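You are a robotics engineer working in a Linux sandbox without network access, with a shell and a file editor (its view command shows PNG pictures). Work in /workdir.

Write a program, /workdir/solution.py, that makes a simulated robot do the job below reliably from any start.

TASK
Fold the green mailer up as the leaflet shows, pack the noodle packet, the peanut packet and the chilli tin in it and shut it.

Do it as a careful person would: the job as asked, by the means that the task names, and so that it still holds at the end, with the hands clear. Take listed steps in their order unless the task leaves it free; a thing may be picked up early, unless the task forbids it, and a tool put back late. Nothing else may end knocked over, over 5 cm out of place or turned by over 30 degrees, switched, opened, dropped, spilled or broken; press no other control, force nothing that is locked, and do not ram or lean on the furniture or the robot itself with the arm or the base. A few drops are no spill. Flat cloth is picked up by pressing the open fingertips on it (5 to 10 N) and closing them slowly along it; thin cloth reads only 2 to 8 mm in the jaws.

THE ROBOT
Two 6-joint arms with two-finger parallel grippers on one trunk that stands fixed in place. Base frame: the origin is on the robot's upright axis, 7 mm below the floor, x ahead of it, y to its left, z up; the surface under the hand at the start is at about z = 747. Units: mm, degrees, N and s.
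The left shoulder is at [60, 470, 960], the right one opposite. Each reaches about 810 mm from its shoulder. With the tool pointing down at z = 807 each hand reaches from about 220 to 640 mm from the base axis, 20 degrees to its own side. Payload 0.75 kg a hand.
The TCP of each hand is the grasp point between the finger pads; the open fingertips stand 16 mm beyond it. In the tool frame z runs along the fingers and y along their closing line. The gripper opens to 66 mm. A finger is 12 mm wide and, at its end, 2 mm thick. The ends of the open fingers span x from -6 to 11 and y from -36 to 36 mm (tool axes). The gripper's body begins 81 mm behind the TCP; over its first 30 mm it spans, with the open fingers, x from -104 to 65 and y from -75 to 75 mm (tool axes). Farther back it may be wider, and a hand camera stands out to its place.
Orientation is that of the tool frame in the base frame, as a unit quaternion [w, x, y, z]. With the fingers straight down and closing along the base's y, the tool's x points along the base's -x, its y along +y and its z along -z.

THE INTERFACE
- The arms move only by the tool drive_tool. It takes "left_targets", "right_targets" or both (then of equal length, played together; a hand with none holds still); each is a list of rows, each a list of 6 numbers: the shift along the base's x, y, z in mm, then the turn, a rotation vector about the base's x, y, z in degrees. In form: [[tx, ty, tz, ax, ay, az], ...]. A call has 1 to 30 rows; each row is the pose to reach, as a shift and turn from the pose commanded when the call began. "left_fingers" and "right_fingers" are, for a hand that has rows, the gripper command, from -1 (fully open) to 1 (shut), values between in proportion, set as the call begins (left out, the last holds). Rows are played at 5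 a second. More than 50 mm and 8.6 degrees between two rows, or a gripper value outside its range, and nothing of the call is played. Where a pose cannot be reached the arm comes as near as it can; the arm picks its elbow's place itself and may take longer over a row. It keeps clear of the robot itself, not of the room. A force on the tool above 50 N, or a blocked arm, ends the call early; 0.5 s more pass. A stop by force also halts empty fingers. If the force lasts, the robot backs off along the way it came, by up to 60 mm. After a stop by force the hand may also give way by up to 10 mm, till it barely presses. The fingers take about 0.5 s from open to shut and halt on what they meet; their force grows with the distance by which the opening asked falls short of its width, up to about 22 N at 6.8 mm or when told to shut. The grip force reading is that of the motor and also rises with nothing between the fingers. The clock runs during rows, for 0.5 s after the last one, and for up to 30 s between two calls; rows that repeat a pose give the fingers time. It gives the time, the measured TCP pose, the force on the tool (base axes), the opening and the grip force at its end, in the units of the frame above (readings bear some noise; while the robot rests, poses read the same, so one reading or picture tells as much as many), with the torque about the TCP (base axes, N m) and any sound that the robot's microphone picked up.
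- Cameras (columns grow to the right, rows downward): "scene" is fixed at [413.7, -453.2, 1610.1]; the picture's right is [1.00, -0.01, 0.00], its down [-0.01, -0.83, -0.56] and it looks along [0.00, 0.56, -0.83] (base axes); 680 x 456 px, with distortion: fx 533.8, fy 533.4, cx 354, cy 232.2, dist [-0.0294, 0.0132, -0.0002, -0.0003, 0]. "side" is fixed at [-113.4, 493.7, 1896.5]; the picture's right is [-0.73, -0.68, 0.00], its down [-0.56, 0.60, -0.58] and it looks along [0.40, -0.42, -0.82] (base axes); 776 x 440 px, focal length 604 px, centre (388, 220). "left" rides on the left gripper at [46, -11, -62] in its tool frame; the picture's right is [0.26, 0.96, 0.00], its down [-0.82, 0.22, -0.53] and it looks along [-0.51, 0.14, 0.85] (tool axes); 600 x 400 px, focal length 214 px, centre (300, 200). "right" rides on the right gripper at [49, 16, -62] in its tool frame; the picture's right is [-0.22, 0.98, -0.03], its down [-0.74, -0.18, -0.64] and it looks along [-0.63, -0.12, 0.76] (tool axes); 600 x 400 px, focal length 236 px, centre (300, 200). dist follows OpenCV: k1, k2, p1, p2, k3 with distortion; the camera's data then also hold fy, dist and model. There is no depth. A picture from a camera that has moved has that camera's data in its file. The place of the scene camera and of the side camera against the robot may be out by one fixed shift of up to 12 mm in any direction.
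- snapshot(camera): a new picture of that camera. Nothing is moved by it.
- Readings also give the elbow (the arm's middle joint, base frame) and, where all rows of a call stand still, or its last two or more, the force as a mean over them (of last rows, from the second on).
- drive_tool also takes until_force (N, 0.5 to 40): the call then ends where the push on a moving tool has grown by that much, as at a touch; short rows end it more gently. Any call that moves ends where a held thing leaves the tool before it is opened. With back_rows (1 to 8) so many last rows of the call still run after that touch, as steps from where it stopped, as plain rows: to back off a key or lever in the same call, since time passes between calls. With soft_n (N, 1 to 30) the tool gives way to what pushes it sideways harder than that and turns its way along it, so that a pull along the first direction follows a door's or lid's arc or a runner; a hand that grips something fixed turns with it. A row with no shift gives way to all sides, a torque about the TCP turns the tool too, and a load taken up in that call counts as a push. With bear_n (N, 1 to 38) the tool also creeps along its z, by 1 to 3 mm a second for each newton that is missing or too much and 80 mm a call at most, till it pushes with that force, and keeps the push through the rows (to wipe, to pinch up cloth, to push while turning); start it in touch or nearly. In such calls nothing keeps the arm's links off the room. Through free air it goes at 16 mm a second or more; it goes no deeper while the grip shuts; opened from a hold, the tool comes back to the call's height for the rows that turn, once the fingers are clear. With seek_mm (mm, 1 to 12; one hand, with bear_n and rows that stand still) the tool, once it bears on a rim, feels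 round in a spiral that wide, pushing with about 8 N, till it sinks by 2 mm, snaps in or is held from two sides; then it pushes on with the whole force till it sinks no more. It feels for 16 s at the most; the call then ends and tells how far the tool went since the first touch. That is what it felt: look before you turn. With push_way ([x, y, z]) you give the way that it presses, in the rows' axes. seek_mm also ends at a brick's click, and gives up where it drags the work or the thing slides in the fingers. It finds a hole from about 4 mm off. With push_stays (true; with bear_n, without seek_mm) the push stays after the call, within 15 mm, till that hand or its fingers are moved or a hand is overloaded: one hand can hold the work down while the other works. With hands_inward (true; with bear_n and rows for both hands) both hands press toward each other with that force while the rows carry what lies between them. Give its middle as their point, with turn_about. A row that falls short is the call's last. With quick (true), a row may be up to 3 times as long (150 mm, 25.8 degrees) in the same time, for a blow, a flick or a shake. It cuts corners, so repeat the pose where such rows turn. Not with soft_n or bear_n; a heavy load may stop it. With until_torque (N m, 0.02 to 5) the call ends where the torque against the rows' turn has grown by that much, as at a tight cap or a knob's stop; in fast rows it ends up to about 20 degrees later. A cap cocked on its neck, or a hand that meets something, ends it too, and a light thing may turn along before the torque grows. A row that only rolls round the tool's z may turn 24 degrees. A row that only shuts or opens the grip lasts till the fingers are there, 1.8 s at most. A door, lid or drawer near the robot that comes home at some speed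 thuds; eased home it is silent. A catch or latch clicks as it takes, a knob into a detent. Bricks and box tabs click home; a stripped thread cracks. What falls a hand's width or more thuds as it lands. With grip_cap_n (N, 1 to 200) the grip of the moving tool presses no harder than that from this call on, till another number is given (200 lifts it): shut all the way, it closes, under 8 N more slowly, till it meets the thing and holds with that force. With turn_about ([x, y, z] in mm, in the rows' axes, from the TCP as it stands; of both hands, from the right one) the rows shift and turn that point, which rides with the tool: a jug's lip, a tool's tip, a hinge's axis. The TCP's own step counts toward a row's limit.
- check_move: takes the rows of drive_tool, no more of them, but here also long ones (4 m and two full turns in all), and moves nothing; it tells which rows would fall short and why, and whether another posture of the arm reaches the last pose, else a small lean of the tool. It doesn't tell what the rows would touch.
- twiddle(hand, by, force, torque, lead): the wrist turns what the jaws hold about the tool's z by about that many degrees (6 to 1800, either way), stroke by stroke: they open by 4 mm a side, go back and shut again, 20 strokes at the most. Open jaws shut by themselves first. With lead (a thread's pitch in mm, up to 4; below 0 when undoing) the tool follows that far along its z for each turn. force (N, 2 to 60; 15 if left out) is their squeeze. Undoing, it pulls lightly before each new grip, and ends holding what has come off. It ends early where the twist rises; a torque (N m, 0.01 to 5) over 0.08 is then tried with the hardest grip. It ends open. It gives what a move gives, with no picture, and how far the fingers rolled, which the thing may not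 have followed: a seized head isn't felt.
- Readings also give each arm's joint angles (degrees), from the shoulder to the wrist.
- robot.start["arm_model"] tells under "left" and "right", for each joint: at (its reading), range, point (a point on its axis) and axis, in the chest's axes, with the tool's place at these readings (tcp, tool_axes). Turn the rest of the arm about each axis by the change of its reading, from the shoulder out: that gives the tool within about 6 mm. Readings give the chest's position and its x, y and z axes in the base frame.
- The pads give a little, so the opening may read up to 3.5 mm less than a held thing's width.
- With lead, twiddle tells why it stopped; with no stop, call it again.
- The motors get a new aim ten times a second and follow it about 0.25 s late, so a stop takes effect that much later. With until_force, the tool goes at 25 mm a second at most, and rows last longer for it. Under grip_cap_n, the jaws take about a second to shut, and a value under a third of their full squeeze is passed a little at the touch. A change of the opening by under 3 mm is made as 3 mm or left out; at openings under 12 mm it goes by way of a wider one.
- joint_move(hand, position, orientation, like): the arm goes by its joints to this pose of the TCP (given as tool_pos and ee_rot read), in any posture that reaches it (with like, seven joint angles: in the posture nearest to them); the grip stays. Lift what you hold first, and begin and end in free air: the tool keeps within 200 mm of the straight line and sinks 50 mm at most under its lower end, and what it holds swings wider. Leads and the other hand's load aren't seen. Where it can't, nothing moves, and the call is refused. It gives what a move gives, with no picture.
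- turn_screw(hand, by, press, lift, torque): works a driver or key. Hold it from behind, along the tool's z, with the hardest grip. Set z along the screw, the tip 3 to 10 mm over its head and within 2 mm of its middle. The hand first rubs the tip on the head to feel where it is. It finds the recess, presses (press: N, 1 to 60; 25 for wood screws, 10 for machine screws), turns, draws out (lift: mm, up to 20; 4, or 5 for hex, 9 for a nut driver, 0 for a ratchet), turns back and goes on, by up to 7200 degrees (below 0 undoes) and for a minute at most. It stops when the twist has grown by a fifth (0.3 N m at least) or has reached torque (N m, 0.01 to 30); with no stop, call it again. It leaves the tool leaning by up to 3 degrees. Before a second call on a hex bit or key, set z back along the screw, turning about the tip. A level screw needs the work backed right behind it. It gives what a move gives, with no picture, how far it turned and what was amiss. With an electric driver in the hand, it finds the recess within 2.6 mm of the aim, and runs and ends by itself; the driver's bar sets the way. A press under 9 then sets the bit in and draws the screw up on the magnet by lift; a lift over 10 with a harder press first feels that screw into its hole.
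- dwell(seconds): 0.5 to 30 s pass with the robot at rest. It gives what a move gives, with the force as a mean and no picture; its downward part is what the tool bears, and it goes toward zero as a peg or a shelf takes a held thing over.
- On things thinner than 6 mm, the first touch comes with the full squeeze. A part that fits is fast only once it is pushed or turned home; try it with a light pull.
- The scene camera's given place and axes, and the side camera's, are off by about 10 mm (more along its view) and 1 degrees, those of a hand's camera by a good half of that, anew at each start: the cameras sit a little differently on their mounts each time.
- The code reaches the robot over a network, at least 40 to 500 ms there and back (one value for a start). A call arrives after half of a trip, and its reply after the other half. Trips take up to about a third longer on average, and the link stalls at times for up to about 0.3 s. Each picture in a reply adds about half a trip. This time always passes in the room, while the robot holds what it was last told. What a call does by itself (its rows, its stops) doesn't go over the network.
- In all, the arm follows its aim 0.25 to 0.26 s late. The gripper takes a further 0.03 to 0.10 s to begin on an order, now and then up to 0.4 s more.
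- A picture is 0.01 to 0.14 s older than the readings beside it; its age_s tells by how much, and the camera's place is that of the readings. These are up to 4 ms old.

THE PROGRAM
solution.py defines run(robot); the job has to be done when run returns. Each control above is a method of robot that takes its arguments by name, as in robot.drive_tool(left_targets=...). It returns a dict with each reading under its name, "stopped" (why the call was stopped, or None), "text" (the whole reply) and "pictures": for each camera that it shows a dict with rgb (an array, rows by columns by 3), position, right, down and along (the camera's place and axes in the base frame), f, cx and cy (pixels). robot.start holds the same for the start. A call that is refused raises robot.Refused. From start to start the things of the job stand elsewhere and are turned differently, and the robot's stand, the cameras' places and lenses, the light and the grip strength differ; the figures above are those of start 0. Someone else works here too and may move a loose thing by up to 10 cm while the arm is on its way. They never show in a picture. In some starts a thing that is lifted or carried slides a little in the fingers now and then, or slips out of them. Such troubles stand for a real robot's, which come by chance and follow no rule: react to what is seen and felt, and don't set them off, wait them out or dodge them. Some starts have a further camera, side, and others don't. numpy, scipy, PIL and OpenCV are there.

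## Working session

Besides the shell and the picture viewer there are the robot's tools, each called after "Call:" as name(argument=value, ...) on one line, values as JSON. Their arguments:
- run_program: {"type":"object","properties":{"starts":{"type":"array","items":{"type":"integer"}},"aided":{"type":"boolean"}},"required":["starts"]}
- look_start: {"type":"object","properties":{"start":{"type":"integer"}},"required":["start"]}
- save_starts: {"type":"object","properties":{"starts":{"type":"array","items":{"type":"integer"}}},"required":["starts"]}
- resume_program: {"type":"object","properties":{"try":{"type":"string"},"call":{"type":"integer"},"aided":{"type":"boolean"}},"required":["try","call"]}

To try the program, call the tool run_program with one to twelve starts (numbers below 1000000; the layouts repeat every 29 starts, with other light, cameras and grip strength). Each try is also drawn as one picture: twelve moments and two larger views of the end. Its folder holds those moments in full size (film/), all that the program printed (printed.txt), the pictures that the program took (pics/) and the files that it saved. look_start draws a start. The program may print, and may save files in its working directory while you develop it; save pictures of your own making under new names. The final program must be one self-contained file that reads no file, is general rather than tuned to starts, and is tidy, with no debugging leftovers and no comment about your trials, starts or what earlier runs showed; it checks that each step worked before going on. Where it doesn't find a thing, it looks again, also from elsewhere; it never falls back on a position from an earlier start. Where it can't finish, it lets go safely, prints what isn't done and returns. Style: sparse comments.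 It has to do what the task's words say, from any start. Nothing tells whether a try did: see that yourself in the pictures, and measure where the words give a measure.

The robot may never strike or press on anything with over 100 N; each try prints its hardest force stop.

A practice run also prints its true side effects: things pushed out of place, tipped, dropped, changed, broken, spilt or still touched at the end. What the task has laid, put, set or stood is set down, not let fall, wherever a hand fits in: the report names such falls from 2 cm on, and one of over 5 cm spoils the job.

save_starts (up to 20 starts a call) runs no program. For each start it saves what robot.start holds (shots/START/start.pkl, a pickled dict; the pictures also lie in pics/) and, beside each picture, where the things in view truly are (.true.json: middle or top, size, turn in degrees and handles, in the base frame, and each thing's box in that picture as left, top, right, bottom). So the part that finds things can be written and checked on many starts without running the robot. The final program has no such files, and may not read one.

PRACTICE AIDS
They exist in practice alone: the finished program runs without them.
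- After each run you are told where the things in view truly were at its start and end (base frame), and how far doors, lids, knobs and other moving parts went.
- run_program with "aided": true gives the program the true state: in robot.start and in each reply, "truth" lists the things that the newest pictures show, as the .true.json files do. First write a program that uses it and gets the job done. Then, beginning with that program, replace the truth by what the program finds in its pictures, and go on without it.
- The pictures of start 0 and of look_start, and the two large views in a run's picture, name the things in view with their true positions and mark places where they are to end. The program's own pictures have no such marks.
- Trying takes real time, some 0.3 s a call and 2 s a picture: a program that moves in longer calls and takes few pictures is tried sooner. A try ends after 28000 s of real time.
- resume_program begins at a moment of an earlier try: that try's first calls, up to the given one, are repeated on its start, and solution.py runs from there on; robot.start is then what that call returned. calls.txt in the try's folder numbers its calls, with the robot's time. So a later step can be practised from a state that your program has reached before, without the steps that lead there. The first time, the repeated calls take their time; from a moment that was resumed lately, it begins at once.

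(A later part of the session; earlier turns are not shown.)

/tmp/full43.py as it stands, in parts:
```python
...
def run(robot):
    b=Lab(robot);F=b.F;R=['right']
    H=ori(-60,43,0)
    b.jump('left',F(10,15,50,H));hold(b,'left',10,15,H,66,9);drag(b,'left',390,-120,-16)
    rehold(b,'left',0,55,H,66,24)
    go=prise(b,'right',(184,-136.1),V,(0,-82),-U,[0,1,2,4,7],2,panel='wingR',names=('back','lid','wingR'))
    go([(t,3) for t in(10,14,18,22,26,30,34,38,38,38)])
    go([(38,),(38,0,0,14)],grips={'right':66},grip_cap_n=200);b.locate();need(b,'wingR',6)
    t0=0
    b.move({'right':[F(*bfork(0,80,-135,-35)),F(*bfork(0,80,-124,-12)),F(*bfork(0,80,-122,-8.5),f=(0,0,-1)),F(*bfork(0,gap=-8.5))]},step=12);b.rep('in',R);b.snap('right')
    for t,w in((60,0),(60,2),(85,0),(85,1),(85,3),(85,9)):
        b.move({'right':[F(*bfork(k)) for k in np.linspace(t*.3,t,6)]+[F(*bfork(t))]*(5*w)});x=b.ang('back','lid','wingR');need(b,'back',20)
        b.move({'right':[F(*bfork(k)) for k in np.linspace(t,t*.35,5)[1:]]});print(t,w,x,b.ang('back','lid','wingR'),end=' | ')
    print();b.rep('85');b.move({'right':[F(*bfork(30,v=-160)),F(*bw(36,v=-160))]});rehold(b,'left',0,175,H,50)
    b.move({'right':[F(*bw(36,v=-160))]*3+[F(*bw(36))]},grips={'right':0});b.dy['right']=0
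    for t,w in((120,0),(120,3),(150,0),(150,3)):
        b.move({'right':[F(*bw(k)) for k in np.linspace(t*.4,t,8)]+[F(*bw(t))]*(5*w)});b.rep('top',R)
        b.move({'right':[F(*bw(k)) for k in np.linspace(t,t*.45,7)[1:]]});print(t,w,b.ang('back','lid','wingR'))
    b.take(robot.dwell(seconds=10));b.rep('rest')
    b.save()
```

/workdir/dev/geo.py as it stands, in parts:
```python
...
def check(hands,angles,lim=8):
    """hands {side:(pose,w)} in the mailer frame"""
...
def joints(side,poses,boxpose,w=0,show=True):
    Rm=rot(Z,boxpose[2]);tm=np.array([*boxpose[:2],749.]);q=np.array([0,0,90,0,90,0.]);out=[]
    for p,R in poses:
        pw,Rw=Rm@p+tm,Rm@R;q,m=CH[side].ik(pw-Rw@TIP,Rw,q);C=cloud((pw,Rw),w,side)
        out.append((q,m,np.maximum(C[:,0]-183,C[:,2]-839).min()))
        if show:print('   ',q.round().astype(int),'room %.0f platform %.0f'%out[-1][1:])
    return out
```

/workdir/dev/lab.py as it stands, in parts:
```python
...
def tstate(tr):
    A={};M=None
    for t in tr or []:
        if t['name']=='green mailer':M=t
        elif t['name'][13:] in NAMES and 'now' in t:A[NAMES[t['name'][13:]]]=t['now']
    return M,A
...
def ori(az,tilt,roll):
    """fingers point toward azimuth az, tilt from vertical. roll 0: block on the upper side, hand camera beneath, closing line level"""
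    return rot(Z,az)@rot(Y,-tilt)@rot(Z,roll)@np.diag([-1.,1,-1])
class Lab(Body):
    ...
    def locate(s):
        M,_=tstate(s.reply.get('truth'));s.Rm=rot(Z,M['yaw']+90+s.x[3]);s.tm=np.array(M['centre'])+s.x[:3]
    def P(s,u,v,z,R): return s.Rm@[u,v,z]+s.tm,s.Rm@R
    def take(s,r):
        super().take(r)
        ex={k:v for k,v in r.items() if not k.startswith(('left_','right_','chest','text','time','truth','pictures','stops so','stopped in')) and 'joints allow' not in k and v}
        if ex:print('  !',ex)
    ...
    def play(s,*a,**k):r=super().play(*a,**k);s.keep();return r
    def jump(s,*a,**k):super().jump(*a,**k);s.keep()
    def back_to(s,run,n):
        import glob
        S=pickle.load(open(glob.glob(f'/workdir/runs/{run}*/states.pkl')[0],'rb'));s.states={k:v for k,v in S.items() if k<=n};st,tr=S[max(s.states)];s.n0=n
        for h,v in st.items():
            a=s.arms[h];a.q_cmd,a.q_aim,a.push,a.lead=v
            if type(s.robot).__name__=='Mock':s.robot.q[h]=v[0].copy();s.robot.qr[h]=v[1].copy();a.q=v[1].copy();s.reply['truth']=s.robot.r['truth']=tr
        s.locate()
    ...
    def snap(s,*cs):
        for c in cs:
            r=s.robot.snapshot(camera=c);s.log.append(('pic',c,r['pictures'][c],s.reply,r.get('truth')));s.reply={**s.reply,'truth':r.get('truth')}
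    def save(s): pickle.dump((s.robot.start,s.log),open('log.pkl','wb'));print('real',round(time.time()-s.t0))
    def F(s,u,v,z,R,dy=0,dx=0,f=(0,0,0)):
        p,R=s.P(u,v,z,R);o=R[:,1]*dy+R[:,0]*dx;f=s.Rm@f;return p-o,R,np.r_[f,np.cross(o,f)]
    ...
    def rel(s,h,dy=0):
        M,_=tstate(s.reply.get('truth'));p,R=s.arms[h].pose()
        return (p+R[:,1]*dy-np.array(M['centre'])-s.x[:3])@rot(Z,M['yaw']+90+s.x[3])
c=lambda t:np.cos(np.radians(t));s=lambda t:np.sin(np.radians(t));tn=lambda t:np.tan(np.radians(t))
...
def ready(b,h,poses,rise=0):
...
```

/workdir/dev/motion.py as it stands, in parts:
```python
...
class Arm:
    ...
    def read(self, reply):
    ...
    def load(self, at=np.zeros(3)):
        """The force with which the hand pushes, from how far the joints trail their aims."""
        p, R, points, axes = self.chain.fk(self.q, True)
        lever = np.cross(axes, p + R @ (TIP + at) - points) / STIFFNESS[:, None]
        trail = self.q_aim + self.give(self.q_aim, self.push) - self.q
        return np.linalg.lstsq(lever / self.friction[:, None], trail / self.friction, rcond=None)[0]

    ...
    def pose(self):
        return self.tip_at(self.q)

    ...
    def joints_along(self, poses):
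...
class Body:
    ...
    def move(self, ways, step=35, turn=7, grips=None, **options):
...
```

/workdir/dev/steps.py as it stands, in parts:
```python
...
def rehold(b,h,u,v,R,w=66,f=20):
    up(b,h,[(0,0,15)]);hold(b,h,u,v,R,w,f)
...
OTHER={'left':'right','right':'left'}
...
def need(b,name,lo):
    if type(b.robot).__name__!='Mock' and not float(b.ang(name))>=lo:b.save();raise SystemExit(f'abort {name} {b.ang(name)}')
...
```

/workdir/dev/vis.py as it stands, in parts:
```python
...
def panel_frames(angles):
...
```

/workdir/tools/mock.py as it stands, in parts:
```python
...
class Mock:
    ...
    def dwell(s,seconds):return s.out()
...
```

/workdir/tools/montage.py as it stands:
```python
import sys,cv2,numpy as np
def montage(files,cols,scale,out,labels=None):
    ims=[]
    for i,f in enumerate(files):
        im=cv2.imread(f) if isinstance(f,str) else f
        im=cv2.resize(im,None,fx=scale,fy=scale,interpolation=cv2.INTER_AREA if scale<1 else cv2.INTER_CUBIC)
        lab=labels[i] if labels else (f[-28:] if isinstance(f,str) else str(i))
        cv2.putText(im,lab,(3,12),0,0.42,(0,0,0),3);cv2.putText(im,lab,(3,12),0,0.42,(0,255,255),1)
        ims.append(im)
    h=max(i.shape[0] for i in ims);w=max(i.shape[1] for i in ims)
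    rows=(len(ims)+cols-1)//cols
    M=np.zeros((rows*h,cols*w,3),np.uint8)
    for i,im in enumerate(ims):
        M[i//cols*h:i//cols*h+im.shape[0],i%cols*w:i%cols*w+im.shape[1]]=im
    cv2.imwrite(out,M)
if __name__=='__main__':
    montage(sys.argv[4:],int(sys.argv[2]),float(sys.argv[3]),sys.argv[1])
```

```bash
cd /workdir && cat > dev/fold.py <<'EOF'
from steps import *
def heading(d):return np.degrees(np.arctan2(d[1],d[0]))
class Prise:
    def __init__(s,b,h,panel,edge,tilt=10,roll=-90,names=None,hinge=None):
        s.b,s.h,s.panel,s.tilt,s.roll=b,h,panel,tilt,roll;s.a=b.arms[h];s.dy=b.dy[h]=33*np.sign(roll);s.names=names or [panel]
        _,piv,way,_=PANELS[hinge or panel];s.edge,s.pivot,s.inward=np.r_[edge,0.],np.r_[piv,0.],-np.r_[way,0.];s.axis=np.array([way[1],-way[0],0.])
        s.o=b.arms[OTHER[h]];s.hold=s.o.aim()
    def L(s,t,N=0,D=0,out=4,z=0):
        Rt=rot(s.axis,t);p=s.pivot+Rt@(s.edge-s.pivot)-out*s.inward+z*Z
        return s.b.F(*p,ori(heading(s.inward),s.tilt,s.roll),s.dy,f=N*s.inward-D*Z)
    def B(s,t,N=0,*_):
        p0,R0,w0=s.hold;f=-.5*N*(s.b.Rm@s.inward);return p0,R0,np.r_[f[:2],w0[2],0,0,np.cross(s.L(t)[0]-p0,f)[2]]
    def go(s,S,quiet=False,**k):
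        s.b.play({s.h:s.a.joints_along([s.L(*x) for x in S]),s.o.side:s.o.joints_along([s.B(*x) for x in S])},**k)
        if not quiet:s.rep()
    def rep(s):
        b,a=s.b,s.a;M,A=tstate(b.reply['truth']);Rp,tp=panel_frames(A)[s.panel];f=b.rel(s.h,np.sign(s.roll)*a.width/2);e=Rp@s.edge+tp
        print(f"  #{b.robot._n-1+b.n0} z{e[2]:.1f} finger{f-e} w{a.width:.0f} L{(a.load(Y*s.dy)@b.Rm).round(1)} yaw{M['yaw']}",' '.join(f"{A.get(n,np.nan):.1f}" for n in s.names))
    def land(s):s.b.move({s.h:[s.L(0,z=15),s.L(0,z=2.5),s.L(0,0,1),s.L(0,0,3)]},step=10,grips={s.h:66},grip_cap_n=200)
def tap(b,h,u,v):
    R=ori(90,5,-90);b.move({h:[b.F(u,v,20,R,-33),b.F(u,v,3,R,-33),b.F(u,v,1.6,R,-33,f=(0,0,-6)),b.F(u,v,20,R,-33)]},step=15,grips={h:66})
def bw(t,r=88,v=-100,gap=0,f=0):
    n=np.array([-s(t),0,c(t)]);p=np.array([56.5+r*c(t),v,r*s(t)])-(gap+np.interp(t,(30,90,150),(10,4,4)))*n
    return (*p,ori(np.interp(t,(25,60,150),(85,110,100)),np.interp(t,(22,45,120,160),(60,75,70,55)),-90))
def bfork(t,r=88,v=-100,gap=0):
    Rt=rot(-V,t);return (*(np.array([56.5,0,0])+Rt@[r,v,-np.interp(t,(10,85),(9,4))-gap]),ori(*(np.interp(t,(10,85),k) for k in((75,88),(58,68),(-90,-15)))),-33)
EOF
cat > solution.py <<'EOF'
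import sys; sys.path.insert(0,'/workdir/dev')
from fold import *
def run(robot):
    b=Lab(robot);F=b.F;h='right';b.back_to('043',9);a=b.arms[h]
    for tilt,D,twice in((7,24,0),(10,12,3),(10,12,6)):
        print(tilt,D,twice);P=Prise(b,h,'wingR',(184,-136.1),tilt,names=('back','wingR'));P.land()
        dock=lambda:P.go([(0,3,k,2) for k in (3,2,1,1,3,6,D*.6,D,D,D*.6,5,3)],grips={h:25},grip_cap_n=2)
        dock()
        if twice:
            P.go([(0,3,2,2),(0,3,1,2),(0,3,0,2),(twice/2,3,0,2),(twice,3,0,2)])
            P.go([(twice,1,0,2),(twice,0,0,3),(0,0,3,4)],grips={h:66},grip_cap_n=200);dock()
        P.go([(0,3,2,2),(0,3,1,2)]+[(t,3,0,2) for t in(0,1,2,4,7,10,14)])
        for t in(19,24,28):
            if a.width>30:P.go([(t,3,0,2)])
        if a.width>30:P.go([(t,3,0,2) for t in(20,12,6,2)],True)
        P.go([(4,),(4,0,0,10),(20,0,0,10)],grips={h:66},grip_cap_n=200);b.locate();tap(b,h,184,-128);b.locate()
    b.save()
EOF
./mk
```

```text
ok 21
```

Call:
resume_program(try="043_start0", call=9, aided=true)

```text
start 0: the program ran to its end; ended at 69 s after 33 calls; force stops 0; side effects: kit box is still touched; picture: runs/045_start0/film.png
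truly, at the start (base frame, mm): green mailer middle [368.0, -96.0, 749.0], turned -99.0 degrees; noodle packet middle [299.0, 245.0, 764.0], turned 94.0 degrees; green mailer inside top [372.0, -96.0, 750.0], turned -99.0 degrees; peanut packet middle [365.0, 238.0, 764.0], turned 97.0 degrees; chilli tin middle [504.0, 223.0, 764.0], turned 102.0 degrees; small goods board middle [394.0, 239.0, 751.0], turned -87.0 degrees; green mailer front wall middle [282.0, -81.0, 749.0], turned to 0.0 degrees (shut 90.0, open 0.0); green mailer left front ear middle [302.0, 32.0, 749.0], turned to -0.0 degrees (shut 90.0, open 0.0); green mailer left inner wall middle [400.0, 96.0, 749.0], turned to 0.0 degrees (shut 90.0, open 0.0); green mailer left outer wall middle [389.0, 28.0, 749.0], turned to -0.0 degrees (shut 90.0, open 0.0); green mailer left wall top middle [394.0, 62.0, 749.0], turned to 0.0 degrees (shut 90.0, open 0.0); green mailer right front ear middle [264.0, -195.0, 749.0], turned to -0.0 degrees (shut 90.0, open 0.0); green mailer right outer wall middle [348.0, -219.0, 749.0], turned to -0.0 degrees (shut 90.0, open 0.0); green mailer back wall middle [455.0, -110.0, 749.0], turned to -0.0 degrees (shut 90.0, open 0.0); green mailer left back ear middle [472.0, 3.0, 749.0], turned to 0.0 degrees (shut 90.0, open 0.0); green mailer right wall top middle [342.0, -253.0, 749.0], turned to 0.0 degrees (shut 90.0, open 0.0)
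truly, at the end (base frame, mm): green mailer middle [396.0, -118.0, 749.0], turned -96.0 degrees; noodle packet middle [299.0, 245.0, 764.0], turned 94.0 degrees; green mailer inside top [400.0, -118.0, 750.0], turned -96.0 degrees; peanut packet middle [365.0, 238.0, 764.0], turned 97.0 degrees; chilli tin middle [504.0, 223.0, 764.0], turned 102.0 degrees; green mailer right lid wing middle [559.0, -240.0, 749.0], turned to -0.0 degrees (shut 90.0, open 0.0); green mailer left outer wall middle [408.0, 7.0, 749.0], turned to 0.0 degrees (shut 90.0, open 0.0); green mailer left wall top middle [412.0, 41.0, 749.0], turned to -0.0 degrees (shut 90.0, open 0.0); green mailer left front ear middle [321.0, 5.0, 749.0], turned to 0.0 degrees (shut 90.0, open 0.0); green mailer lid middle [569.0, -135.0, 749.0], turned to -0.0 degrees (shut 90.0, open 0.0); green mailer left back ear middle [493.0, -12.0, 749.0], turned to 0.0 degrees (shut 90.0, open 0.0); green mailer front wall middle [308.0, -109.0, 749.0], turned to 0.0 degrees (shut 90.0, open 0.0); green mailer right back ear middle [471.0, -241.0, 749.0], turned to 0.0 degrees (shut 90.0, open 0.0); green mailer back wall middle [484.0, -126.0, 749.0], turned to 0.0 degrees (shut 90.0, open 0.0); green mailer tuck flap middle [652.0, -143.0, 749.0], turned to 0.0 degrees (shut 90.0, open 0.0); green mailer left inner wall middle [415.0, 75.0, 749.0], turned to -0.0 degrees (shut 90.0, open 0.0)
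truly, parts that move: green mailer front wall turns from 90 (shut) to 0 (open) degrees: 0 at the start, 0 to 0 on the way, 0 at the end; green mailer left front ear turns from 90 (shut) to 0 (open) degrees: -0 at the start, -0 to -0 on the way, 0 at the end; green mailer left inner wall turns from 90 (shut) to 0 (open) degrees: 0 at the start, 0 to 0 on the way, -0 at the end; green mailer left outer wall turns from 90 (shut) to 0 (open) degrees: -0 at the start, -0 to -0 on the way, 0 at the end; green mailer left wall top turns from 90 (shut) to 0 (open) degrees: 0 at the start, 0 to 0 on the way, -0 at the end; green mailer right front ear turns from 90 (shut) to 0 (open) degrees: -0 at the start, -0 to -0 on the way, 0 at the end; green mailer right outer wall turns from 90 (shut) to 0 (open) degrees: -0 at the start, -0 to 0.1 on the way, 0 at the end; green mailer back wall turns from 90 (shut) to 0 (open) degrees: -0 at the start, -0 to 5.1 on the way, 0 at the end
7 24 0
  #11 z0.2 finger[-3.7 -0.3 -2.1] w53 L[ 0.4  3.8 -2.3] yaw-104.0 0.0 0.2
  #12 z13.3 finger[-2.6  0.8 -2.1] w53 L[-2.9  1.4  3.5] yaw-104.0 2.4 7.8
  #13 z17.8 finger[-2.7  1.  -2. ] w53 L[-3.1  1.4  4.2] yaw-104.0 3.3 9.8
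  #14 z21.9 finger[-1.9  1.8 -2.1] w53 L[-2.1  2.3  3.3] yaw-104.0 3.9 12.5
  #15 z24.9 finger[-3.7 -1.  -2.2] w53 L[-1.1  3.4  2.6] yaw-103.0 4.5 13.9
  #17 z0.4 finger[-11.4 -17.7  17.2] w66 L[ 0.4  0.8 -0.1] yaw-102.0 0.0 0.4
10 12 3
  #20 z0.3 finger[ 0.1  1.7 -1.9] w52 L[ 0.3  3.9 -2.1] yaw-102.0 0.0 0.3
  #21 z4.7 finger[-1.4 -0.2 -1.9] w51 L[ 1.2  4.3 -1.3] yaw-101.0 0.2 4.5
  #22 z0.8 finger[-3.8 -8.5 -2.7] w66 L[-0.8 -0.2 -0.7] yaw-101.0 0.0 0.8
  #23 z1.2 finger[-7.6 -0.2 -1.9] w45 L[ 3.7  5.7 -4.8] yaw-100.0 0.0 1.3
  #24 z16.3 finger[-7.9  0.1 -2.6] w45 L[-3.   0.9  2.7] yaw-99.0 3.1 9.2
  #25 z20.3 finger[-8.1  0.  -2.6] w45 L[-3.6  0.6  3.8] yaw-99.0 4.1 10.3
  #26 z23.7 finger[-7.8  0.2 -2.7] w45 L[-2.2  1.9  3.4] yaw-99.0 4.5 12.8
  #27 z26.6 finger[-7.4  0.7 -2.8] w45 L[-3.1  1.3  4.4] yaw-99.0 5.1 14.2
  #29 z0.5 finger[-12.9 -20.7  17.3] w66 L[ 2.2  1.7 -2.8] yaw-98.0 0.0 0.5
10 12 6
  #32 z0.8 finger[ 0.2  0.8 -1.6] w54 L[ 3.1  5.4 -4.3] yaw-98.0 0.0 0.8
  #33 z7.0 finger[-1.5 -1.7 -1.6] w54 L[ 3.1  5.1 -2.7] yaw-97.0 0.6 6.0
  #34 z0.5 finger[-2.6 -8.2 -2.3] w66 L[-2.5 -1.4 -0.6] yaw-97.0 0.0 0.5
  #35 z0.9 finger[-4.   0.8 -1.9] w47 L[ 3.9  5.6 -4.7] yaw-97.0 0.0 1.0
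  #36 z14.1 finger[-5.2 -0.6 -2.3] w47 L[-2.4  1.8  3.3] yaw-96.0 2.6 8.3
  #37 z17.6 finger[-5.  -0.6 -2.1] w47 L[0.3 3.6 1.4] yaw-96.0 2.9 11.3
  #38 z22.1 finger[-4.2  0.4 -2.1] w47 L[0.4 3.8 1.4] yaw-96.0 3.6 14.0
  #39 z0.0 finger[-11.9  25.3  30.8] w37 L[ 3.   1.3 -2.2] yaw-96.0 0.0 0.0
  #41 z0.0 finger[ -6.4 -15.1  18. ] w66 L[-2.7 -1.3  2.2] yaw-96.0 0.0 0.0
real 113
```

```bash
cd /workdir && python3 - <<'EOF'
s=open('dev/fold.py').read()
s=s.replace("def L(s,t,N=0,D=0,out=4,z=0):","def L(s,t,N=0,D=0,out=4,z=0,tilt=None):").replace("ori(heading(s.inward),s.tilt,s.roll)","ori(heading(s.inward),tilt or s.tilt,s.roll)")
open('dev/fold.py','w').write(s)
EOF
cat > solution.py <<'EOF'
import sys; sys.path.insert(0,'/workdir/dev')
from fold import *
def run(robot):
    b=Lab(robot);F=b.F;h='right';b.back_to('043',9);a=b.arms[h]
    for tilt,D,z,N in((7,24,2,3),(7,24,0,3),(7,12,2,3),(7,24,4,2)):
        print(tilt,D,z,N);P=Prise(b,h,'wingR',(186,-136.1),tilt,names=('back','wingR'));P.land()
        P.go([(0,3,k,2) for k in (3,2,1,1,3,6,D*.6,D,D,D*.6,5,3)],grips={h:25},grip_cap_n=2)
        P.dy=-a.width/2;p,R=a.pose();P.edge[:2]=((p+R[:,1]*P.dy-b.tm)@b.Rm)[:2]
        P.go([(0,N,2,0),(0,N,1,0),(0,N,0,0),(0,N,0,0,z/2),(0,N,0,0,z)])
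        for T in((10,15,20,25),(31,37,43),(49,55)):P.go([(0,N,0,-t/20,z,t) for t in T])
        P.go([(0,N,0,-k,0,55) for k in(6,10,14)])
        P.go([(0,0,0,k,0,55) for k in(-14,-8,0,8)]+[(20,0,0,10,0,40)],grips={h:66},grip_cap_n=200);b.locate();tap(b,h,184,-128);b.locate()
    b.save()
EOF
./mk
```

```text
ok 36
```

Call:
resume_program(try="043_start0", call=9, aided=true)

```text
start 0: the program ran to its end; ended at 81 s after 36 calls; force stops 0; side effects: kit box is still touched; picture: runs/046_start0/film.png
truly, at the start (base frame, mm): green mailer middle [368.0, -96.0, 749.0], turned -99.0 degrees; noodle packet middle [299.0, 245.0, 764.0], turned 94.0 degrees; green mailer inside top [372.0, -96.0, 750.0], turned -99.0 degrees; peanut packet middle [365.0, 238.0, 764.0], turned 97.0 degrees; chilli tin middle [504.0, 223.0, 764.0], turned 102.0 degrees; small goods board middle [394.0, 239.0, 751.0], turned -87.0 degrees; green mailer front wall middle [282.0, -81.0, 749.0], turned to 0.0 degrees (shut 90.0, open 0.0); green mailer left front ear middle [302.0, 32.0, 749.0], turned to -0.0 degrees (shut 90.0, open 0.0); green mailer left inner wall middle [400.0, 96.0, 749.0], turned to 0.0 degrees (shut 90.0, open 0.0); green mailer left outer wall middle [389.0, 28.0, 749.0], turned to -0.0 degrees (shut 90.0, open 0.0); green mailer left wall top middle [394.0, 62.0, 749.0], turned to 0.0 degrees (shut 90.0, open 0.0); green mailer right front ear middle [264.0, -195.0, 749.0], turned to -0.0 degrees (shut 90.0, open 0.0); green mailer right outer wall middle [348.0, -219.0, 749.0], turned to -0.0 degrees (shut 90.0, open 0.0); green mailer back wall middle [455.0, -110.0, 749.0], turned to -0.0 degrees (shut 90.0, open 0.0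); green mailer left back ear middle [472.0, 3.0, 749.0], turned to 0.0 degrees (shut 90.0, open 0.0); green mailer right wall top middle [342.0, -253.0, 749.0], turned to 0.0 degrees (shut 90.0, open 0.0)
truly, at the end (base frame, mm): green mailer middle [392.0, -119.0, 749.0], turned -99.0 degrees; noodle packet middle [299.0, 245.0, 764.0], turned 94.0 degrees; green mailer inside top [396.0, -120.0, 750.0], turned -99.0 degrees; peanut packet middle [365.0, 238.0, 764.0], turned 97.0 degrees; chilli tin middle [504.0, 223.0, 764.0], turned 102.0 degrees; green mailer right lid wing middle [549.0, -250.0, 749.0], turned to -0.0 degrees (shut 90.0, open 0.0); green mailer left outer wall middle [411.0, 4.0, 749.0], turned to 0.0 degrees (shut 90.0, open 0.0); green mailer left wall top middle [417.0, 39.0, 749.0], turned to -0.0 degrees (shut 90.0, open 0.0); green mailer left front ear middle [324.0, 8.0, 749.0], turned to 0.0 degrees (shut 90.0, open 0.0); green mailer lid middle [565.0, -146.0, 749.0], turned to -0.0 degrees (shut 90.0, open 0.0); green mailer left back ear middle [496.0, -19.0, 749.0], turned to 0.0 degrees (shut 90.0, open 0.0); green mailer front wall middle [306.0, -106.0, 749.0], turned to 0.0 degrees (shut 90.0, open 0.0); green mailer right back ear middle [460.0, -246.0, 749.0], turned to 0.0 degrees (shut 90.0, open 0.0); green mailer back wall middle [480.0, -133.0, 749.0], turned to 0.0 degrees (shut 90.0, open 0.0); green mailer tuck flap middle [647.0, -159.0, 749.0], turned to 0.1 degrees (shut 90.0, open 0.0); green mailer left inner wall middle [422.0, 73.0, 749.0], turned to -0.0 degrees (shut 90.0, open 0.0)
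truly, parts that move: green mailer front wall turns from 90 (shut) to 0 (open) degrees: 0 at the start, 0 to 0 on the way, 0 at the end; green mailer left front ear turns from 90 (shut) to 0 (open) degrees: -0 at the start, -0 to -0 on the way, 0 at the end; green mailer left inner wall turns from 90 (shut) to 0 (open) degrees: 0 at the start, 0 to 0 on the way, -0 at the end; green mailer left outer wall turns from 90 (shut) to 0 (open) degrees: -0 at the start, -0 to -0 on the way, 0 at the end; green mailer left wall top turns from 90 (shut) to 0 (open) degrees: 0 at the start, 0 to 0 on the way, -0 at the end; green mailer right front ear turns from 90 (shut) to 0 (open) degrees: -0 at the start, -0 to -0 on the way, -0 at the end; green mailer right outer wall turns from 90 (shut) to 0 (open) degrees: -0 at the start, -0 to -0 on the way, -0 at the end; green mailer back wall turns from 90 (shut) to 0 (open) degrees: -0 at the start, -0 to 0.8 on the way, 0 at the end
7 24 2 3
  #11 z1.5 finger[-1.3  2.1 -1.8] w54 L[ 3.   5.8 -5.4] yaw-105.0 0.1 1.3
  #12 z4.3 finger[-1.8 -1.2 -1.5] w50 L[ 0.5  3.5 -1.9] yaw-104.0 0.4 3.7
  #13 z4.2 finger[-2.2 -1.4 -1.3] w50 L[0.2 3.7 2.2] yaw-104.0 0.6 3.1
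  #14 z6.1 finger[-2.1 -1.1 -1.5] w47 L[-2.9  1.7  1.1] yaw-104.0 0.8 4.4
  #15 z0.9 finger[-7.1  9.9  9.8] w38 L[-0.9  0.1  0.1] yaw-104.0 -0.0 0.8
  #16 z0.9 finger[-7.8 27.  13. ] w26 L[-0.3 -0.2 -2.3] yaw-104.0 -0.0 0.8
  #17 z0.0 finger[ -5.7 -11.2  13.8] w66 L[-2.8 -2.9 -1.8] yaw-104.0 0.0 -0.0
7 24 0 3
  #20 z0.1 finger[-0.7 -0.3 -1.8] w52 L[ 2.5  6.  -3.5] yaw-103.0 0.0 0.1
  #21 z1.0 finger[ 0.1  0.  -1.9] w51 L[ 2.5  4.7 -2.5] yaw-103.0 0.0 1.1
  #22 z2.5 finger[ 1.1  1.8 -1.7] w49 L[-2.   2.1  2. ] yaw-103.0 0.2 2.2
  #23 z4.1 finger[ 0.5  1.6 -1.8] w49 L[-1.1  2.6  5.2] yaw-103.0 0.3 3.6
  #24 z1.1 finger[-5.9  9.6  8.1] w35 L[ 0.8  1.9 -5.1] yaw-102.0 -0.0 1.2
  #25 z1.1 finger[-7.6 27.8 13.5] w24 L[-0.6 -0.4 -2. ] yaw-102.0 -0.0 1.2
  #26 z0.0 finger[ -5.8 -12.4  14.6] w66 L[ 2.2  0.7 -3.1] yaw-102.0 0.0 -0.0
7 12 2 3
  #29 z1.5 finger[-3.   0.3 -1.9] w48 L[ 3.8  6.3 -5.5] yaw-101.0 0.1 1.4
  #30 z3.1 finger[-1.8 -2.5 -1.7] w48 L[ 2.4  4.5 -2.8] yaw-101.0 0.2 3.0
  #31 z3.4 finger[-1.6 -1.9 -1.7] w44 L[-4.9  0.3  5.5] yaw-101.0 0.5 2.6
  #32 z5.4 finger[-1.6 -1.8 -1.5] w44 L[-0.2  3.4  4.3] yaw-101.0 0.7 4.2
  #33 z0.8 finger[-9.5  6.3  9. ] w32 L[ 1.1  1.7 -2.9] yaw-100.0 -0.0 0.9
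  #34 z0.8 finger[-8.3 22.4 11.8] w26 L[-0.9 -0.5 -1.8] yaw-100.0 -0.0 0.9
  #35 z0.0 finger[ -7.3 -17.6  11.1] w66 L[-1.8 -1.8 -3. ] yaw-100.0 0.0 -0.0
7 24 4 2
  #38 z0.9 finger[-1.   1.9 -1.8] w52 L[ 2.9  5.4 -4.5] yaw-100.0 0.1 0.7
  #39 z1.2 finger[-2.3  9.5  6.3] w31 L[-0.4  1.1 -0.7] yaw-99.0 -0.0 1.3
  #40 z1.2 finger[-4.5 14.1  8.7] w25 L[-0.5  0.4  4.3] yaw-99.0 -0.0 1.3
  #41 z1.2 finger[-5.4 12.7 14.2] w25 L[0.5 0.7 2.6] yaw-99.0 -0.0 1.3
  #42 z1.2 finger[-5.3 10.6 15.7] w25 L[-1.9 -0.6  3.1] yaw-99.0 -0.0 1.3
  #43 z1.2 finger[-5.9 23.6 12.2] w25 L[-0.5 -0.2 -1.7] yaw-99.0 -0.0 1.3
  #44 z0.0 finger[ -4.2 -13.9  13.3] w66 L[ 0.5 -0.3 -4.3] yaw-99.0 0.0 -0.0
real 123
```

```bash
cd /workdir && cat >> dev/fold.py <<'EOF'
def mock(b):return type(b.robot).__name__=='Mock'
def lift(b,h,panel,edge,top,cap,rise=0,roll=-90,names=None,hinge=None,tilt=7,D=22):
    a=b.arms[h];N=cap+1
    for k in range(5):
        P=Prise(b,h,panel,edge,tilt,roll,names,hinge)
        if k==0:ready(b,h,[P.L(0,z=40),P.L(0),P.L(top)],rise=60*(a.pose()[0][2]<900));b.snap(h)
        P.land();P.go([(0,3,k,2) for k in (3,2,1,1,3,6,D*.6,D,D)],True,grips={h:22},grip_cap_n=2)
        P.go([(0,N,k,2) for k in (D,D*.6,5,3,2,1)]+[(t,N,0,2,rise*t/15) for t in(0,1,2,4,7,10)],grips={h:22},grip_cap_n=cap)
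        if a.width>28:P.go([(t,N,0,2,rise,tilt+(t-10)*.4) for t in list(np.arange(13,top+1,3))+[top]*4])
        P.go([(top,0,0,2,rise),(top,0,0,12,rise)],grips={h:66},grip_cap_n=200);b.locate()
        if float(b.ang(hinge or panel))>5 or mock(b):return P
    b.save();raise SystemExit('no entry')
EOF
python3 - <<'EOF'
s=open('/tmp/full43.py').read()
i=s.index("    b.jump('left'");j=s.index("    t0=0")
s=s[:i]+"    b.back_to('043',9)\n    lift(b,'right','wingR',(187,-136.1),37,2,12,names=('back','wingR'))\n"+s[j:]
open('solution.py','w').write(s)
EOF
./mk
```

```text
ok 37
```

Call:
resume_program(try="043_start0", call=9, aided=true)

```text
start 0: the program crashed; ended at 46 s after 17 calls; force stops 0; side effects: kit box is still touched; picture: runs/047_start0/film.png
truly, at the start (base frame, mm): green mailer middle [368.0, -96.0, 749.0], turned -99.0 degrees; noodle packet middle [299.0, 245.0, 764.0], turned 94.0 degrees; green mailer inside top [372.0, -96.0, 750.0], turned -99.0 degrees; peanut packet middle [365.0, 238.0, 764.0], turned 97.0 degrees; chilli tin middle [504.0, 223.0, 764.0], turned 102.0 degrees; small goods board middle [394.0, 239.0, 751.0], turned -87.0 degrees; green mailer front wall middle [282.0, -81.0, 749.0], turned to 0.0 degrees (shut 90.0, open 0.0); green mailer left front ear middle [302.0, 32.0, 749.0], turned to -0.0 degrees (shut 90.0, open 0.0); green mailer left inner wall middle [400.0, 96.0, 749.0], turned to 0.0 degrees (shut 90.0, open 0.0); green mailer left outer wall middle [389.0, 28.0, 749.0], turned to -0.0 degrees (shut 90.0, open 0.0); green mailer left wall top middle [394.0, 62.0, 749.0], turned to 0.0 degrees (shut 90.0, open 0.0); green mailer right front ear middle [264.0, -195.0, 749.0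], turned to -0.0 degrees (shut 90.0, open 0.0); green mailer right outer wall middle [348.0, -219.0, 749.0], turned to -0.0 degrees (shut 90.0, open 0.0); green mailer back wall middle [455.0, -110.0, 749.0], turned to -0.0 degrees (shut 90.0, open 0.0); green mailer left back ear middle [472.0, 3.0, 749.0], turned to 0.0 degrees (shut 90.0, open 0.0); green mailer right wall top middle [342.0, -253.0, 749.0], turned to 0.0 degrees (shut 90.0, open 0.0)
truly, at the end (base frame, mm): green mailer middle [392.0, -119.0, 749.0], turned -100.0 degrees; noodle packet middle [299.0, 245.0, 764.0], turned 94.0 degrees; green mailer inside top [396.0, -120.0, 750.0], turned -100.0 degrees; peanut packet middle [365.0, 238.0, 764.0], turned 97.0 degrees; chilli tin middle [504.0, 223.0, 764.0], turned 102.0 degrees; green mailer left outer wall middle [413.0, 4.0, 749.0], turned to 0.0 degrees (shut 90.0, open 0.0); green mailer left wall top middle [419.0, 39.0, 749.0], turned to -0.0 degrees (shut 90.0, open 0.0); green mailer left front ear middle [326.0, 9.0, 749.0], turned to 0.0 degrees (shut 90.0, open 0.0); green mailer right back ear middle [458.0, -247.0, 749.0], turned to 0.0 degrees (shut 90.0, open 0.0); green mailer left back ear middle [496.0, -20.0, 749.0], turned to 0.0 degrees (shut 90.0, open 0.0); green mailer front wall middle [305.0, -104.0, 749.0], turned to 0.0 degrees (shut 90.0, open 0.0); green mailer back wall middle [479.0, -134.0, 749.0], turned to 0.5 degrees (shut 90.0, open 0.0); green mailer right lid wing middle [547.0, -250.0, 758.0], turned to 23.5 degrees (shut 90.0, open 0.0); green mailer left inner wall middle [424.0, 72.0, 749.0], turned to -0.0 degrees (shut 90.0, open 0.0); green mailer right outer wall middle [371.0, -242.0, 749.0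], turned to 0.0 degrees (shut 90.0, open 0.0); green mailer right wall top middle [365.0, -277.0, 749.0], turned to -0.0 degrees (shut 90.0, open 0.0)
truly, parts that move: green mailer front wall turns from 90 (shut) to 0 (open) degrees: 0 at the start, 0 to 0 on the way, 0 at the end; green mailer left front ear turns from 90 (shut) to 0 (open) degrees: -0 at the start, -0 to -0 on the way, 0 at the end; green mailer left inner wall turns from 90 (shut) to 0 (open) degrees: 0 at the start, 0 to 0 on the way, -0 at the end; green mailer left outer wall turns from 90 (shut) to 0 (open) degrees: -0 at the start, -0 to -0 on the way, 0 at the end; green mailer left wall top turns from 90 (shut) to 0 (open) degrees: 0 at the start, 0 to 0 on the way, -0 at the end; green mailer right front ear turns from 90 (shut) to 0 (open) degrees: -0 at the start, -0 to -0 on the way, -0 at the end; green mailer right outer wall turns from 90 (shut) to 0 (open) degrees: -0 at the start, -0 to -0 on the way, 0 at the end; green mailer back wall turns from 90 (shut) to 0 (open) degrees: -0 at the start, -0 to 3.9 on the way, 0.5 at the end
  #16 z18.2 finger[-1.7  0.5 -1.6] w51 L[-1.3  2.8  2.1] yaw-104.0 3.2 10.2
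  #17 z0.1 finger[-9.2 35.4 51.9] w22 L[-1.2 -0.9  0.6] yaw-104.0 0.1 -0.0
  #18 z0.0 finger[-6.2 -5.7 47. ] w66 L[-1.1 -1.2 -1.7] yaw-103.0 0.0 0.0
  #21 z19.4 finger[-4.1 -0.5 -2.9] w50 L[-2.7  1.2  3.2] yaw-101.0 3.9 9.4
  #22 z52.1 finger[-5.1 -1.9 -3.6] w33 L[-3.2 -0.3  2. ] yaw-100.0 3.5 50.1
  #23 z19.4 finger[ -9.9 -14.1  25.3] w66 L[-0.9 -1.  -0.2] yaw-100.0 0.0 21.0
in       #24 r[143.8 -99.5   0.8] e[-0.7  0.4  1.2] F[-5 -3  4] L[-2 -2 -3] w66 M[ 392 -119  749] -100/0 wingR=21
real 59
abort back 0
```

```bash
cd /workdir && ls runs/047_start0/film runs/047_start0/pics | grep png | tr '\n' ' '; python3 tools/montage.py view/a.png 2 1 $(ls runs/047_start0/pics/*_right.png | tail -1) $(ls runs/047_start0/film/* | tail -1)
```

```text
00_13s.png 01_18s.png 02_18s.png 03_23s.png 04_23s.png 05_30s.png 06_30s.png 07_35s.png 08_35s.png 09_43s.png 10_43s.png 11_46s.png 013_right.png 017_right.png 034_right.png 
```

View /workdir/view/a.png

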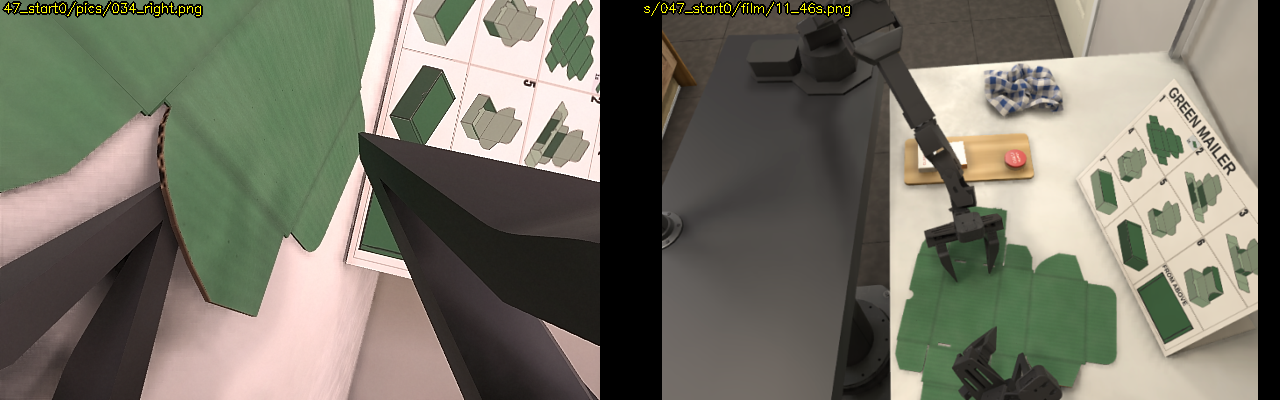

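```bash
cd /workdir && python3 - <<'EOF'
s=open('dev/fold.py').read()
i=s.index("def bw(");j=s.index("def mock")
s=s[:i]+'''def bw(t,r=72,v=-72,gap=0):
    n=np.array([-s(t),0,c(t)]);p=np.array([56.5+r*c(t),v,r*s(t)])-(gap+6)*n
    return (*p,ori(np.interp(t,(40,80,150),(125,118,100)),np.interp(t,(40,120,160),(72,70,55)),-90))
def bfork(t,r=80,v=-72,gap=0):
    Rt=rot(-V,t);return (*(np.array([56.5,0,0])+Rt@[r,v,-np.interp(t,(0,8,85),(.3,8,4))-gap]),ori(*(np.interp(t,(10,85),k) for k in((82,92),(60,68),(-90,-15)))),-33)
'''+s[j:]
open('dev/fold.py','w').write(s)
EOF
cat > solution.py <<'EOF'
import sys; sys.path.insert(0,'/workdir/dev')
from fold import *
def run(robot):
    b=Lab(robot);F=b.F;R=['right'];b.back_to('047',23);b.dy['right']=-33
    b.move({'right':[F(*bfork(0,80,-135,-25)),F(*bfork(0,80,-124,-3)),F(*bfork(0,80,-122),f=(0,0,-1)),F(*bfork(0,80,-92),f=(0,0,-1))]},step=12)
    b.move({'right':[F(*bfork(0,80,-72),f=(0,3,-1))]},step=4);b.rep('in',R);b.snap('right')
    for t,w in((60,0),(60,2),(85,0),(85,1),(85,3),(85,9)):
        b.move({'right':[F(*bfork(k)) for k in np.linspace(t*.15,t,6)]+[F(*bfork(t))]*(5*w)});x=b.ang('back','lid','wingR');need(b,'back',20)
        b.move({'right':[F(*bfork(k)) for k in np.linspace(t,t*.35,5)[1:]]});print(t,w,x,b.ang('back','lid','wingR'),end=' | ')
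    print();b.rep('85');b.move({'right':[F(*bfork(30,v=-160)),F(*bw(36,v=-160))]});rehold(b,'left',0,175,ori(-60,43,0),50)
    b.move({'right':[F(*bw(36,v=-160))]*3+[F(*bw(36))]},grips={'right':0});b.dy['right']=0
    for t,w in((120,0),(120,3),(150,0),(150,3)):
        b.move({'right':[F(*bw(k)) for k in np.linspace(t*.4,t,8)]+[F(*bw(t))]*(5*w)});b.rep('top',R)
        b.move({'right':[F(*bw(k)) for k in np.linspace(t,t*.45,7)[1:]]});print(t,w,b.ang('back','lid','wingR'))
    b.take(robot.dwell(seconds=10));b.rep('rest')
    b.save()
EOF
./mk
```

```text
ok 32
```

Call:
resume_program(try="047_start0", call=23, aided=true)

```text
start 0: the program ran to its end; ended at 141 s after 32 calls; force stops 0; side effects: kit box left roll is still touched; kit box left inner is still touched; picture: runs/048_start0/film.png
truly, at the start (base frame, mm): green mailer middle [368.0, -96.0, 749.0], turned -99.0 degrees; noodle packet middle [299.0, 245.0, 764.0], turned 94.0 degrees; green mailer inside top [372.0, -96.0, 750.0], turned -99.0 degrees; peanut packet middle [365.0, 238.0, 764.0], turned 97.0 degrees; chilli tin middle [504.0, 223.0, 764.0], turned 102.0 degrees; small goods board middle [394.0, 239.0, 751.0], turned -87.0 degrees; green mailer front wall middle [282.0, -81.0, 749.0], turned to 0.0 degrees (shut 90.0, open 0.0); green mailer left front ear middle [302.0, 32.0, 749.0], turned to -0.0 degrees (shut 90.0, open 0.0); green mailer left inner wall middle [400.0, 96.0, 749.0], turned to 0.0 degrees (shut 90.0, open 0.0); green mailer left outer wall middle [389.0, 28.0, 749.0], turned to -0.0 degrees (shut 90.0, open 0.0); green mailer left wall top middle [394.0, 62.0, 749.0], turned to 0.0 degrees (shut 90.0, open 0.0); green mailer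 right front ear middle [264.0, -195.0, 749.0], turned to -0.0 degrees (shut 90.0, open 0.0); green mailer right outer wall middle [348.0, -219.0, 749.0], turned to -0.0 degrees (shut 90.0, open 0.0); green mailer back wall middle [455.0, -110.0, 749.0], turned to -0.0 degrees (shut 90.0, open 0.0); green mailer left back ear middle [472.0, 3.0, 749.0], turned to 0.0 degrees (shut 90.0, open 0.0); green mailer right wall top middle [342.0, -253.0, 749.0], turned to 0.0 degrees (shut 90.0, open 0.0)
truly, at the end (base frame, mm): green mailer middle [379.0, -114.0, 749.0], turned -102.0 degrees; noodle packet middle [299.0, 245.0, 764.0], turned 94.0 degrees; green mailer inside top [383.0, -115.0, 750.0], turned -102.0 degrees; peanut packet middle [365.0, 238.0, 764.0], turned 97.0 degrees; chilli tin middle [504.0, 223.0, 764.0], turned 102.0 degrees; green mailer left inner wall middle [420.0, 76.0, 749.0], turned to 0.3 degrees (shut 90.0, open 0.0); green mailer left wall top middle [413.0, 42.0, 749.0], turned to -0.2 degrees (shut 90.0, open 0.0); green mailer left outer wall middle [406.0, 8.0, 749.0], turned to -0.0 degrees (shut 90.0, open 0.0); green mailer right lid wing middle [434.0, -232.0, 865.0], turned to 22.2 degrees (shut 90.0, open 0.0); green mailer right back ear middle [419.0, -240.0, 778.0], turned to -1.3 degrees (shut 90.0, open 0.0); green mailer left back ear middle [467.0, -15.0, 778.0], turned to -1.3 degrees (shut 90.0, open 0.0); green mailer lid middle [465.0, -132.0, 863.0], turned to 1.1 degrees (shut 90.0, open 0.0); green mailer back wall middle [443.0, -128.0, 779.0], turned to 74.4 degrees (shut 90.0, open 0.0); green mailer left front ear middle [319.0, 17.0, 749.0], turned to 0.3 degrees (shut 90.0, open 0.0); green mailer right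 outer wall middle [353.0, -236.0, 749.0], turned to 0.0 degrees (shut 90.0, open 0.0); green mailer tuck flap middle [485.0, -137.0, 943.0], turned to -0.0 degrees (shut 90.0, open 0.0)
truly, parts that move: green mailer front wall turns from 90 (shut) to 0 (open) degrees: 0 at the start, 0 to 0 on the way, 0 at the end; green mailer left front ear turns from 90 (shut) to 0 (open) degrees: -0 at the start, -0 to 0.3 on the way, 0.3 at the end; green mailer left inner wall turns from 90 (shut) to 0 (open) degrees: 0 at the start, 0 to 0.5 on the way, 0.3 at the end; green mailer left outer wall turns from 90 (shut) to 0 (open) degrees: -0 at the start, -0.1 to -0 on the way, -0 at the end; green mailer left wall top turns from 90 (shut) to 0 (open) degrees: 0 at the start, -0.4 to 0 on the way, -0.2 at the end; green mailer right front ear turns from 90 (shut) to 0 (open) degrees: -0 at the start, -0 to -0 on the way, -0 at the end; green mailer right outer wall turns from 90 (shut) to 0 (open) degrees: -0 at the start, -0 to -0 on the way, 0 at the end; green mailer back wall turns from 90 (shut) to 0 (open) degrees: -0 at the start, -0 to 136.2 on the way, 74.4 at the end
in       #25 r[141.4 -76.9   0.2] e[ 4.9 -4.9  0.4] F[-6 -8  5] L[-1  4 -2] w66 M[ 392 -119  749] -99/0 back=4 wingR=24
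60 0 56/1/23 22/1/22 | 60 2 58/1/22 26/1/22 | 85 0 82/1/22 33/1/22 | 85 1 82/1/22 38/1/22 | 85 3 82/1/22 41/1/22 | 85 9 83/1/22 42/1/22 | 
85       #41 l[ 1.1 53.3  6. ] e[ 2.8 -0.3  0.5] F[-2  3 33] L[ -1   1 -24] w66 r[128.9 -72.1  34.4] e[-0.5 -0.1  0.6] F[-7 -2  4] L[ 2  2 -1] w66 M[ 392 -119  749] -100/0 back=42 wingR=22
top      #47 r[ 31.3 -74.3  68.4] e[ 5.6 -2.3  3. ] F[ 7  1 -4] L[-1  1 -1] w0 M[ 387 -115  749] -100/0 back=114 wingR=22
120 0 55/1/22
top      #49 r[ 30.1 -73.   68.1] e[ 4.5 -1.   2.6] F[ 7  1 -4] L[-1  0 -2] w0 M[ 385 -115  749] -101/0 back=114 wingR=22
120 3 59/1/22
top      #51 r[  4.9 -70.9  49.2] e[7.8 1.  7.9] F[7 2 0] L[-2  1 -9] w0 M[ 381 -114  749] -102/0 back=136 lid=1 wingR=22
150 0 64/1/22
top      #53 r[  3.8 -71.5  47.8] e[6.6 0.5 6.5] F[ 7  1 -2] L[-3 -1 -3] w0 M[ 380 -114  749] -102/0 back=136 bearL=-2 bearR=-2 lid=1 wingR=22
150 3 74/1/22
rest     #55 l[  3.2 171.4   5.7] e[-0.4 -0.1  0.1] F[-4  5 31] L[ 11 -10 -29] w49 r[ 89.1 -72.3  64.9] e[-0.4 -0.3  0.6] F[-8 -2  3] L[0 0 1] w0 M[ 379 -114  749] -102/0 back=74 bearL=-1 bearR=-1 lid=1 wingR=22
real 168
```

```bash
cd /workdir && cat >> dev/fold.py <<'EOF'
def fw(t,r=50,v=-45,gap=0):
    n=np.array([s(t),0,c(t)]);p=np.array([-56.5-r*c(t),v,r*s(t)])-(gap+6)*n
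    return (*p,ori(np.interp(t,(30,90),(50,60)),np.interp(t,(30,90,160),(56,55,45)),-90))
def push(b,pose,t,f,sg,**k):return b.F(*pose(t,**k),f=f*np.array([-sg*s(t),0,c(t)]))
EOF
cat > /tmp/g.py <<'EOF'
import sys; sys.path.insert(0,'/workdir/dev')
from fold import *
import geo
H=ori(-60,43,0)
for t in (30,45,65,90,120,165):
    *p,R=fw(t);hands={'right':((np.array(p),R),0)}
    print(t,geo.check(hands,{'back':88,'front':t,'wingR':22},5));geo.joints('right',[hands['right'][0]],(390,-120,-10))
for t in (30,50,70):print(t,geo.check({'left':((np.array([0,55,5.]),H),66)},{'back':42,'front':t},3))
EOF
python3 /tmp/g.py
```

```text
30 r.f+-front:-5 r.f--front:-6 r.f--fearR:3
    [ 67  30 146  28 -53  88] room 32 platform -30
45 r.f+-front:-6 r.f--front:-4 r.f--fearR:4
    [ 64  27 147  23 -50  87] room 31 platform -20
65 r.f+-front:-5 r.f--front:-2
    [ 58  24 147  14 -46  87] room 31 platform -3
90 r.f+-front:-1 r.f--front:0
    [ 50  22 145   0 -42  90] room 33 platform 23
120 r.f+-front:1 r.f--front:0
    [ 45  21 141  -7 -33  93] room 37 platform 44
165 r.f+-front:2 r.f--front:2
    [ 41  26 134 -15 -26  97] room 44 platform 58
30 l.f+-base:-0 l.f--base:0 l.cam-fearL:2 l.f+-table:3 l.f--table:3
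50 l.f+-base:-0 l.f--base:0 l.f--front:3 l.f--fearL:3 l.rail-fearL:-0 l.cam-fearL:-3 l.f+-table:3 l.f--table:3
70 l.f+-base:-0 l.f--base:0 l.f--front:-9 l.rail-front:2 l.f--fearL:-9 l.rail-fearL:-7 l.cam-fearL:-9 l.f+-table:3 l.f--table:3
```

```bash
cd /workdir && python3 - <<'EOF'
s=open('dev/fold.py').read()
i=s.index("def fw(");j=s.index("def push")
s=s[:i]+'''def fw(t,lap=13,v=35,gap=0,up=0,tilt=27,w=30):
    n=np.array([s(t),0,c(t)]);e=np.array([-c(t),0,s(t)]);R=ori(0,tilt,-90)
    p=np.array([-56.5,v,up])+63*e-1.6*n+lap*(R[:,2] if t<90-tilt else -e)-gap*(R[:,1] if t<90-tilt else n)
    return (*p,R,-w/2)
'''+s[j:]
open('dev/fold.py','w').write(s)
EOF
cat > solution.py <<'EOF'
import sys; sys.path.insert(0,'/workdir/dev')
from fold import *
def run(robot):
    b=Lab(robot);F=b.F;h='right';R=[h];b.back_to('048',42)
    rehold(b,'left',8,55,ori(-85,40,0),40,24);up(b,h,[(0,-30,40)])
    lift(b,h,'front',(-119.4,-35),55,5);b.rep('A')
    up(b,h,[(0,0,50)]);rehold(b,'left',0,180,ori(-75,43,0),66,24)
    ready(b,h,[F(*bw(38,v=-190)),F(*bw(38)),F(*bw(90)),F(*bw(160))],rise=130)
    b.move({h:[F(*bw(36,v=-160))]*3+[F(*bw(36))]},grips={h:0});b.dy[h]=0;b.snap('scene')
    b.move({h:[push(b,bw,t,3*min(1,(t-36)/50),1) for t in list(np.linspace(40,158,14))+[158]*20]});b.rep('top',R)
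    b.move({h:[F(*bw(t)) for t in np.linspace(150,75,7)]+[F(*bw(75,v=-190))]});b.rep('back',R);b.locate()
    t0=float(b.ang('front'));t0=t0 if t0>5 else 30
    ready(b,h,[F(*fw(t0,gap=8,up=50)),F(*fw(t0)),F(*fw(90)),F(*fw(160))],rise=60)
    b.move({h:[F(*fw(t0,gap=8,up=40)),F(*fw(t0,gap=8))]},step=15,grips={h:30});b.dy[h]=-15
    b.move({h:[push(b,fw,t,4*min(1,(t-t0)/50),-1) for t in list(np.linspace(t0,158,14))+[158]*20]});b.rep('top',R)
    b.move({h:[F(*fw(t)) for t in np.linspace(150,75,7)]+[F(*fw(75,up=50))]});b.rep('front');b.snap('scene','right')
    b.save()
EOF
./mk
```

```text
ok 33
```

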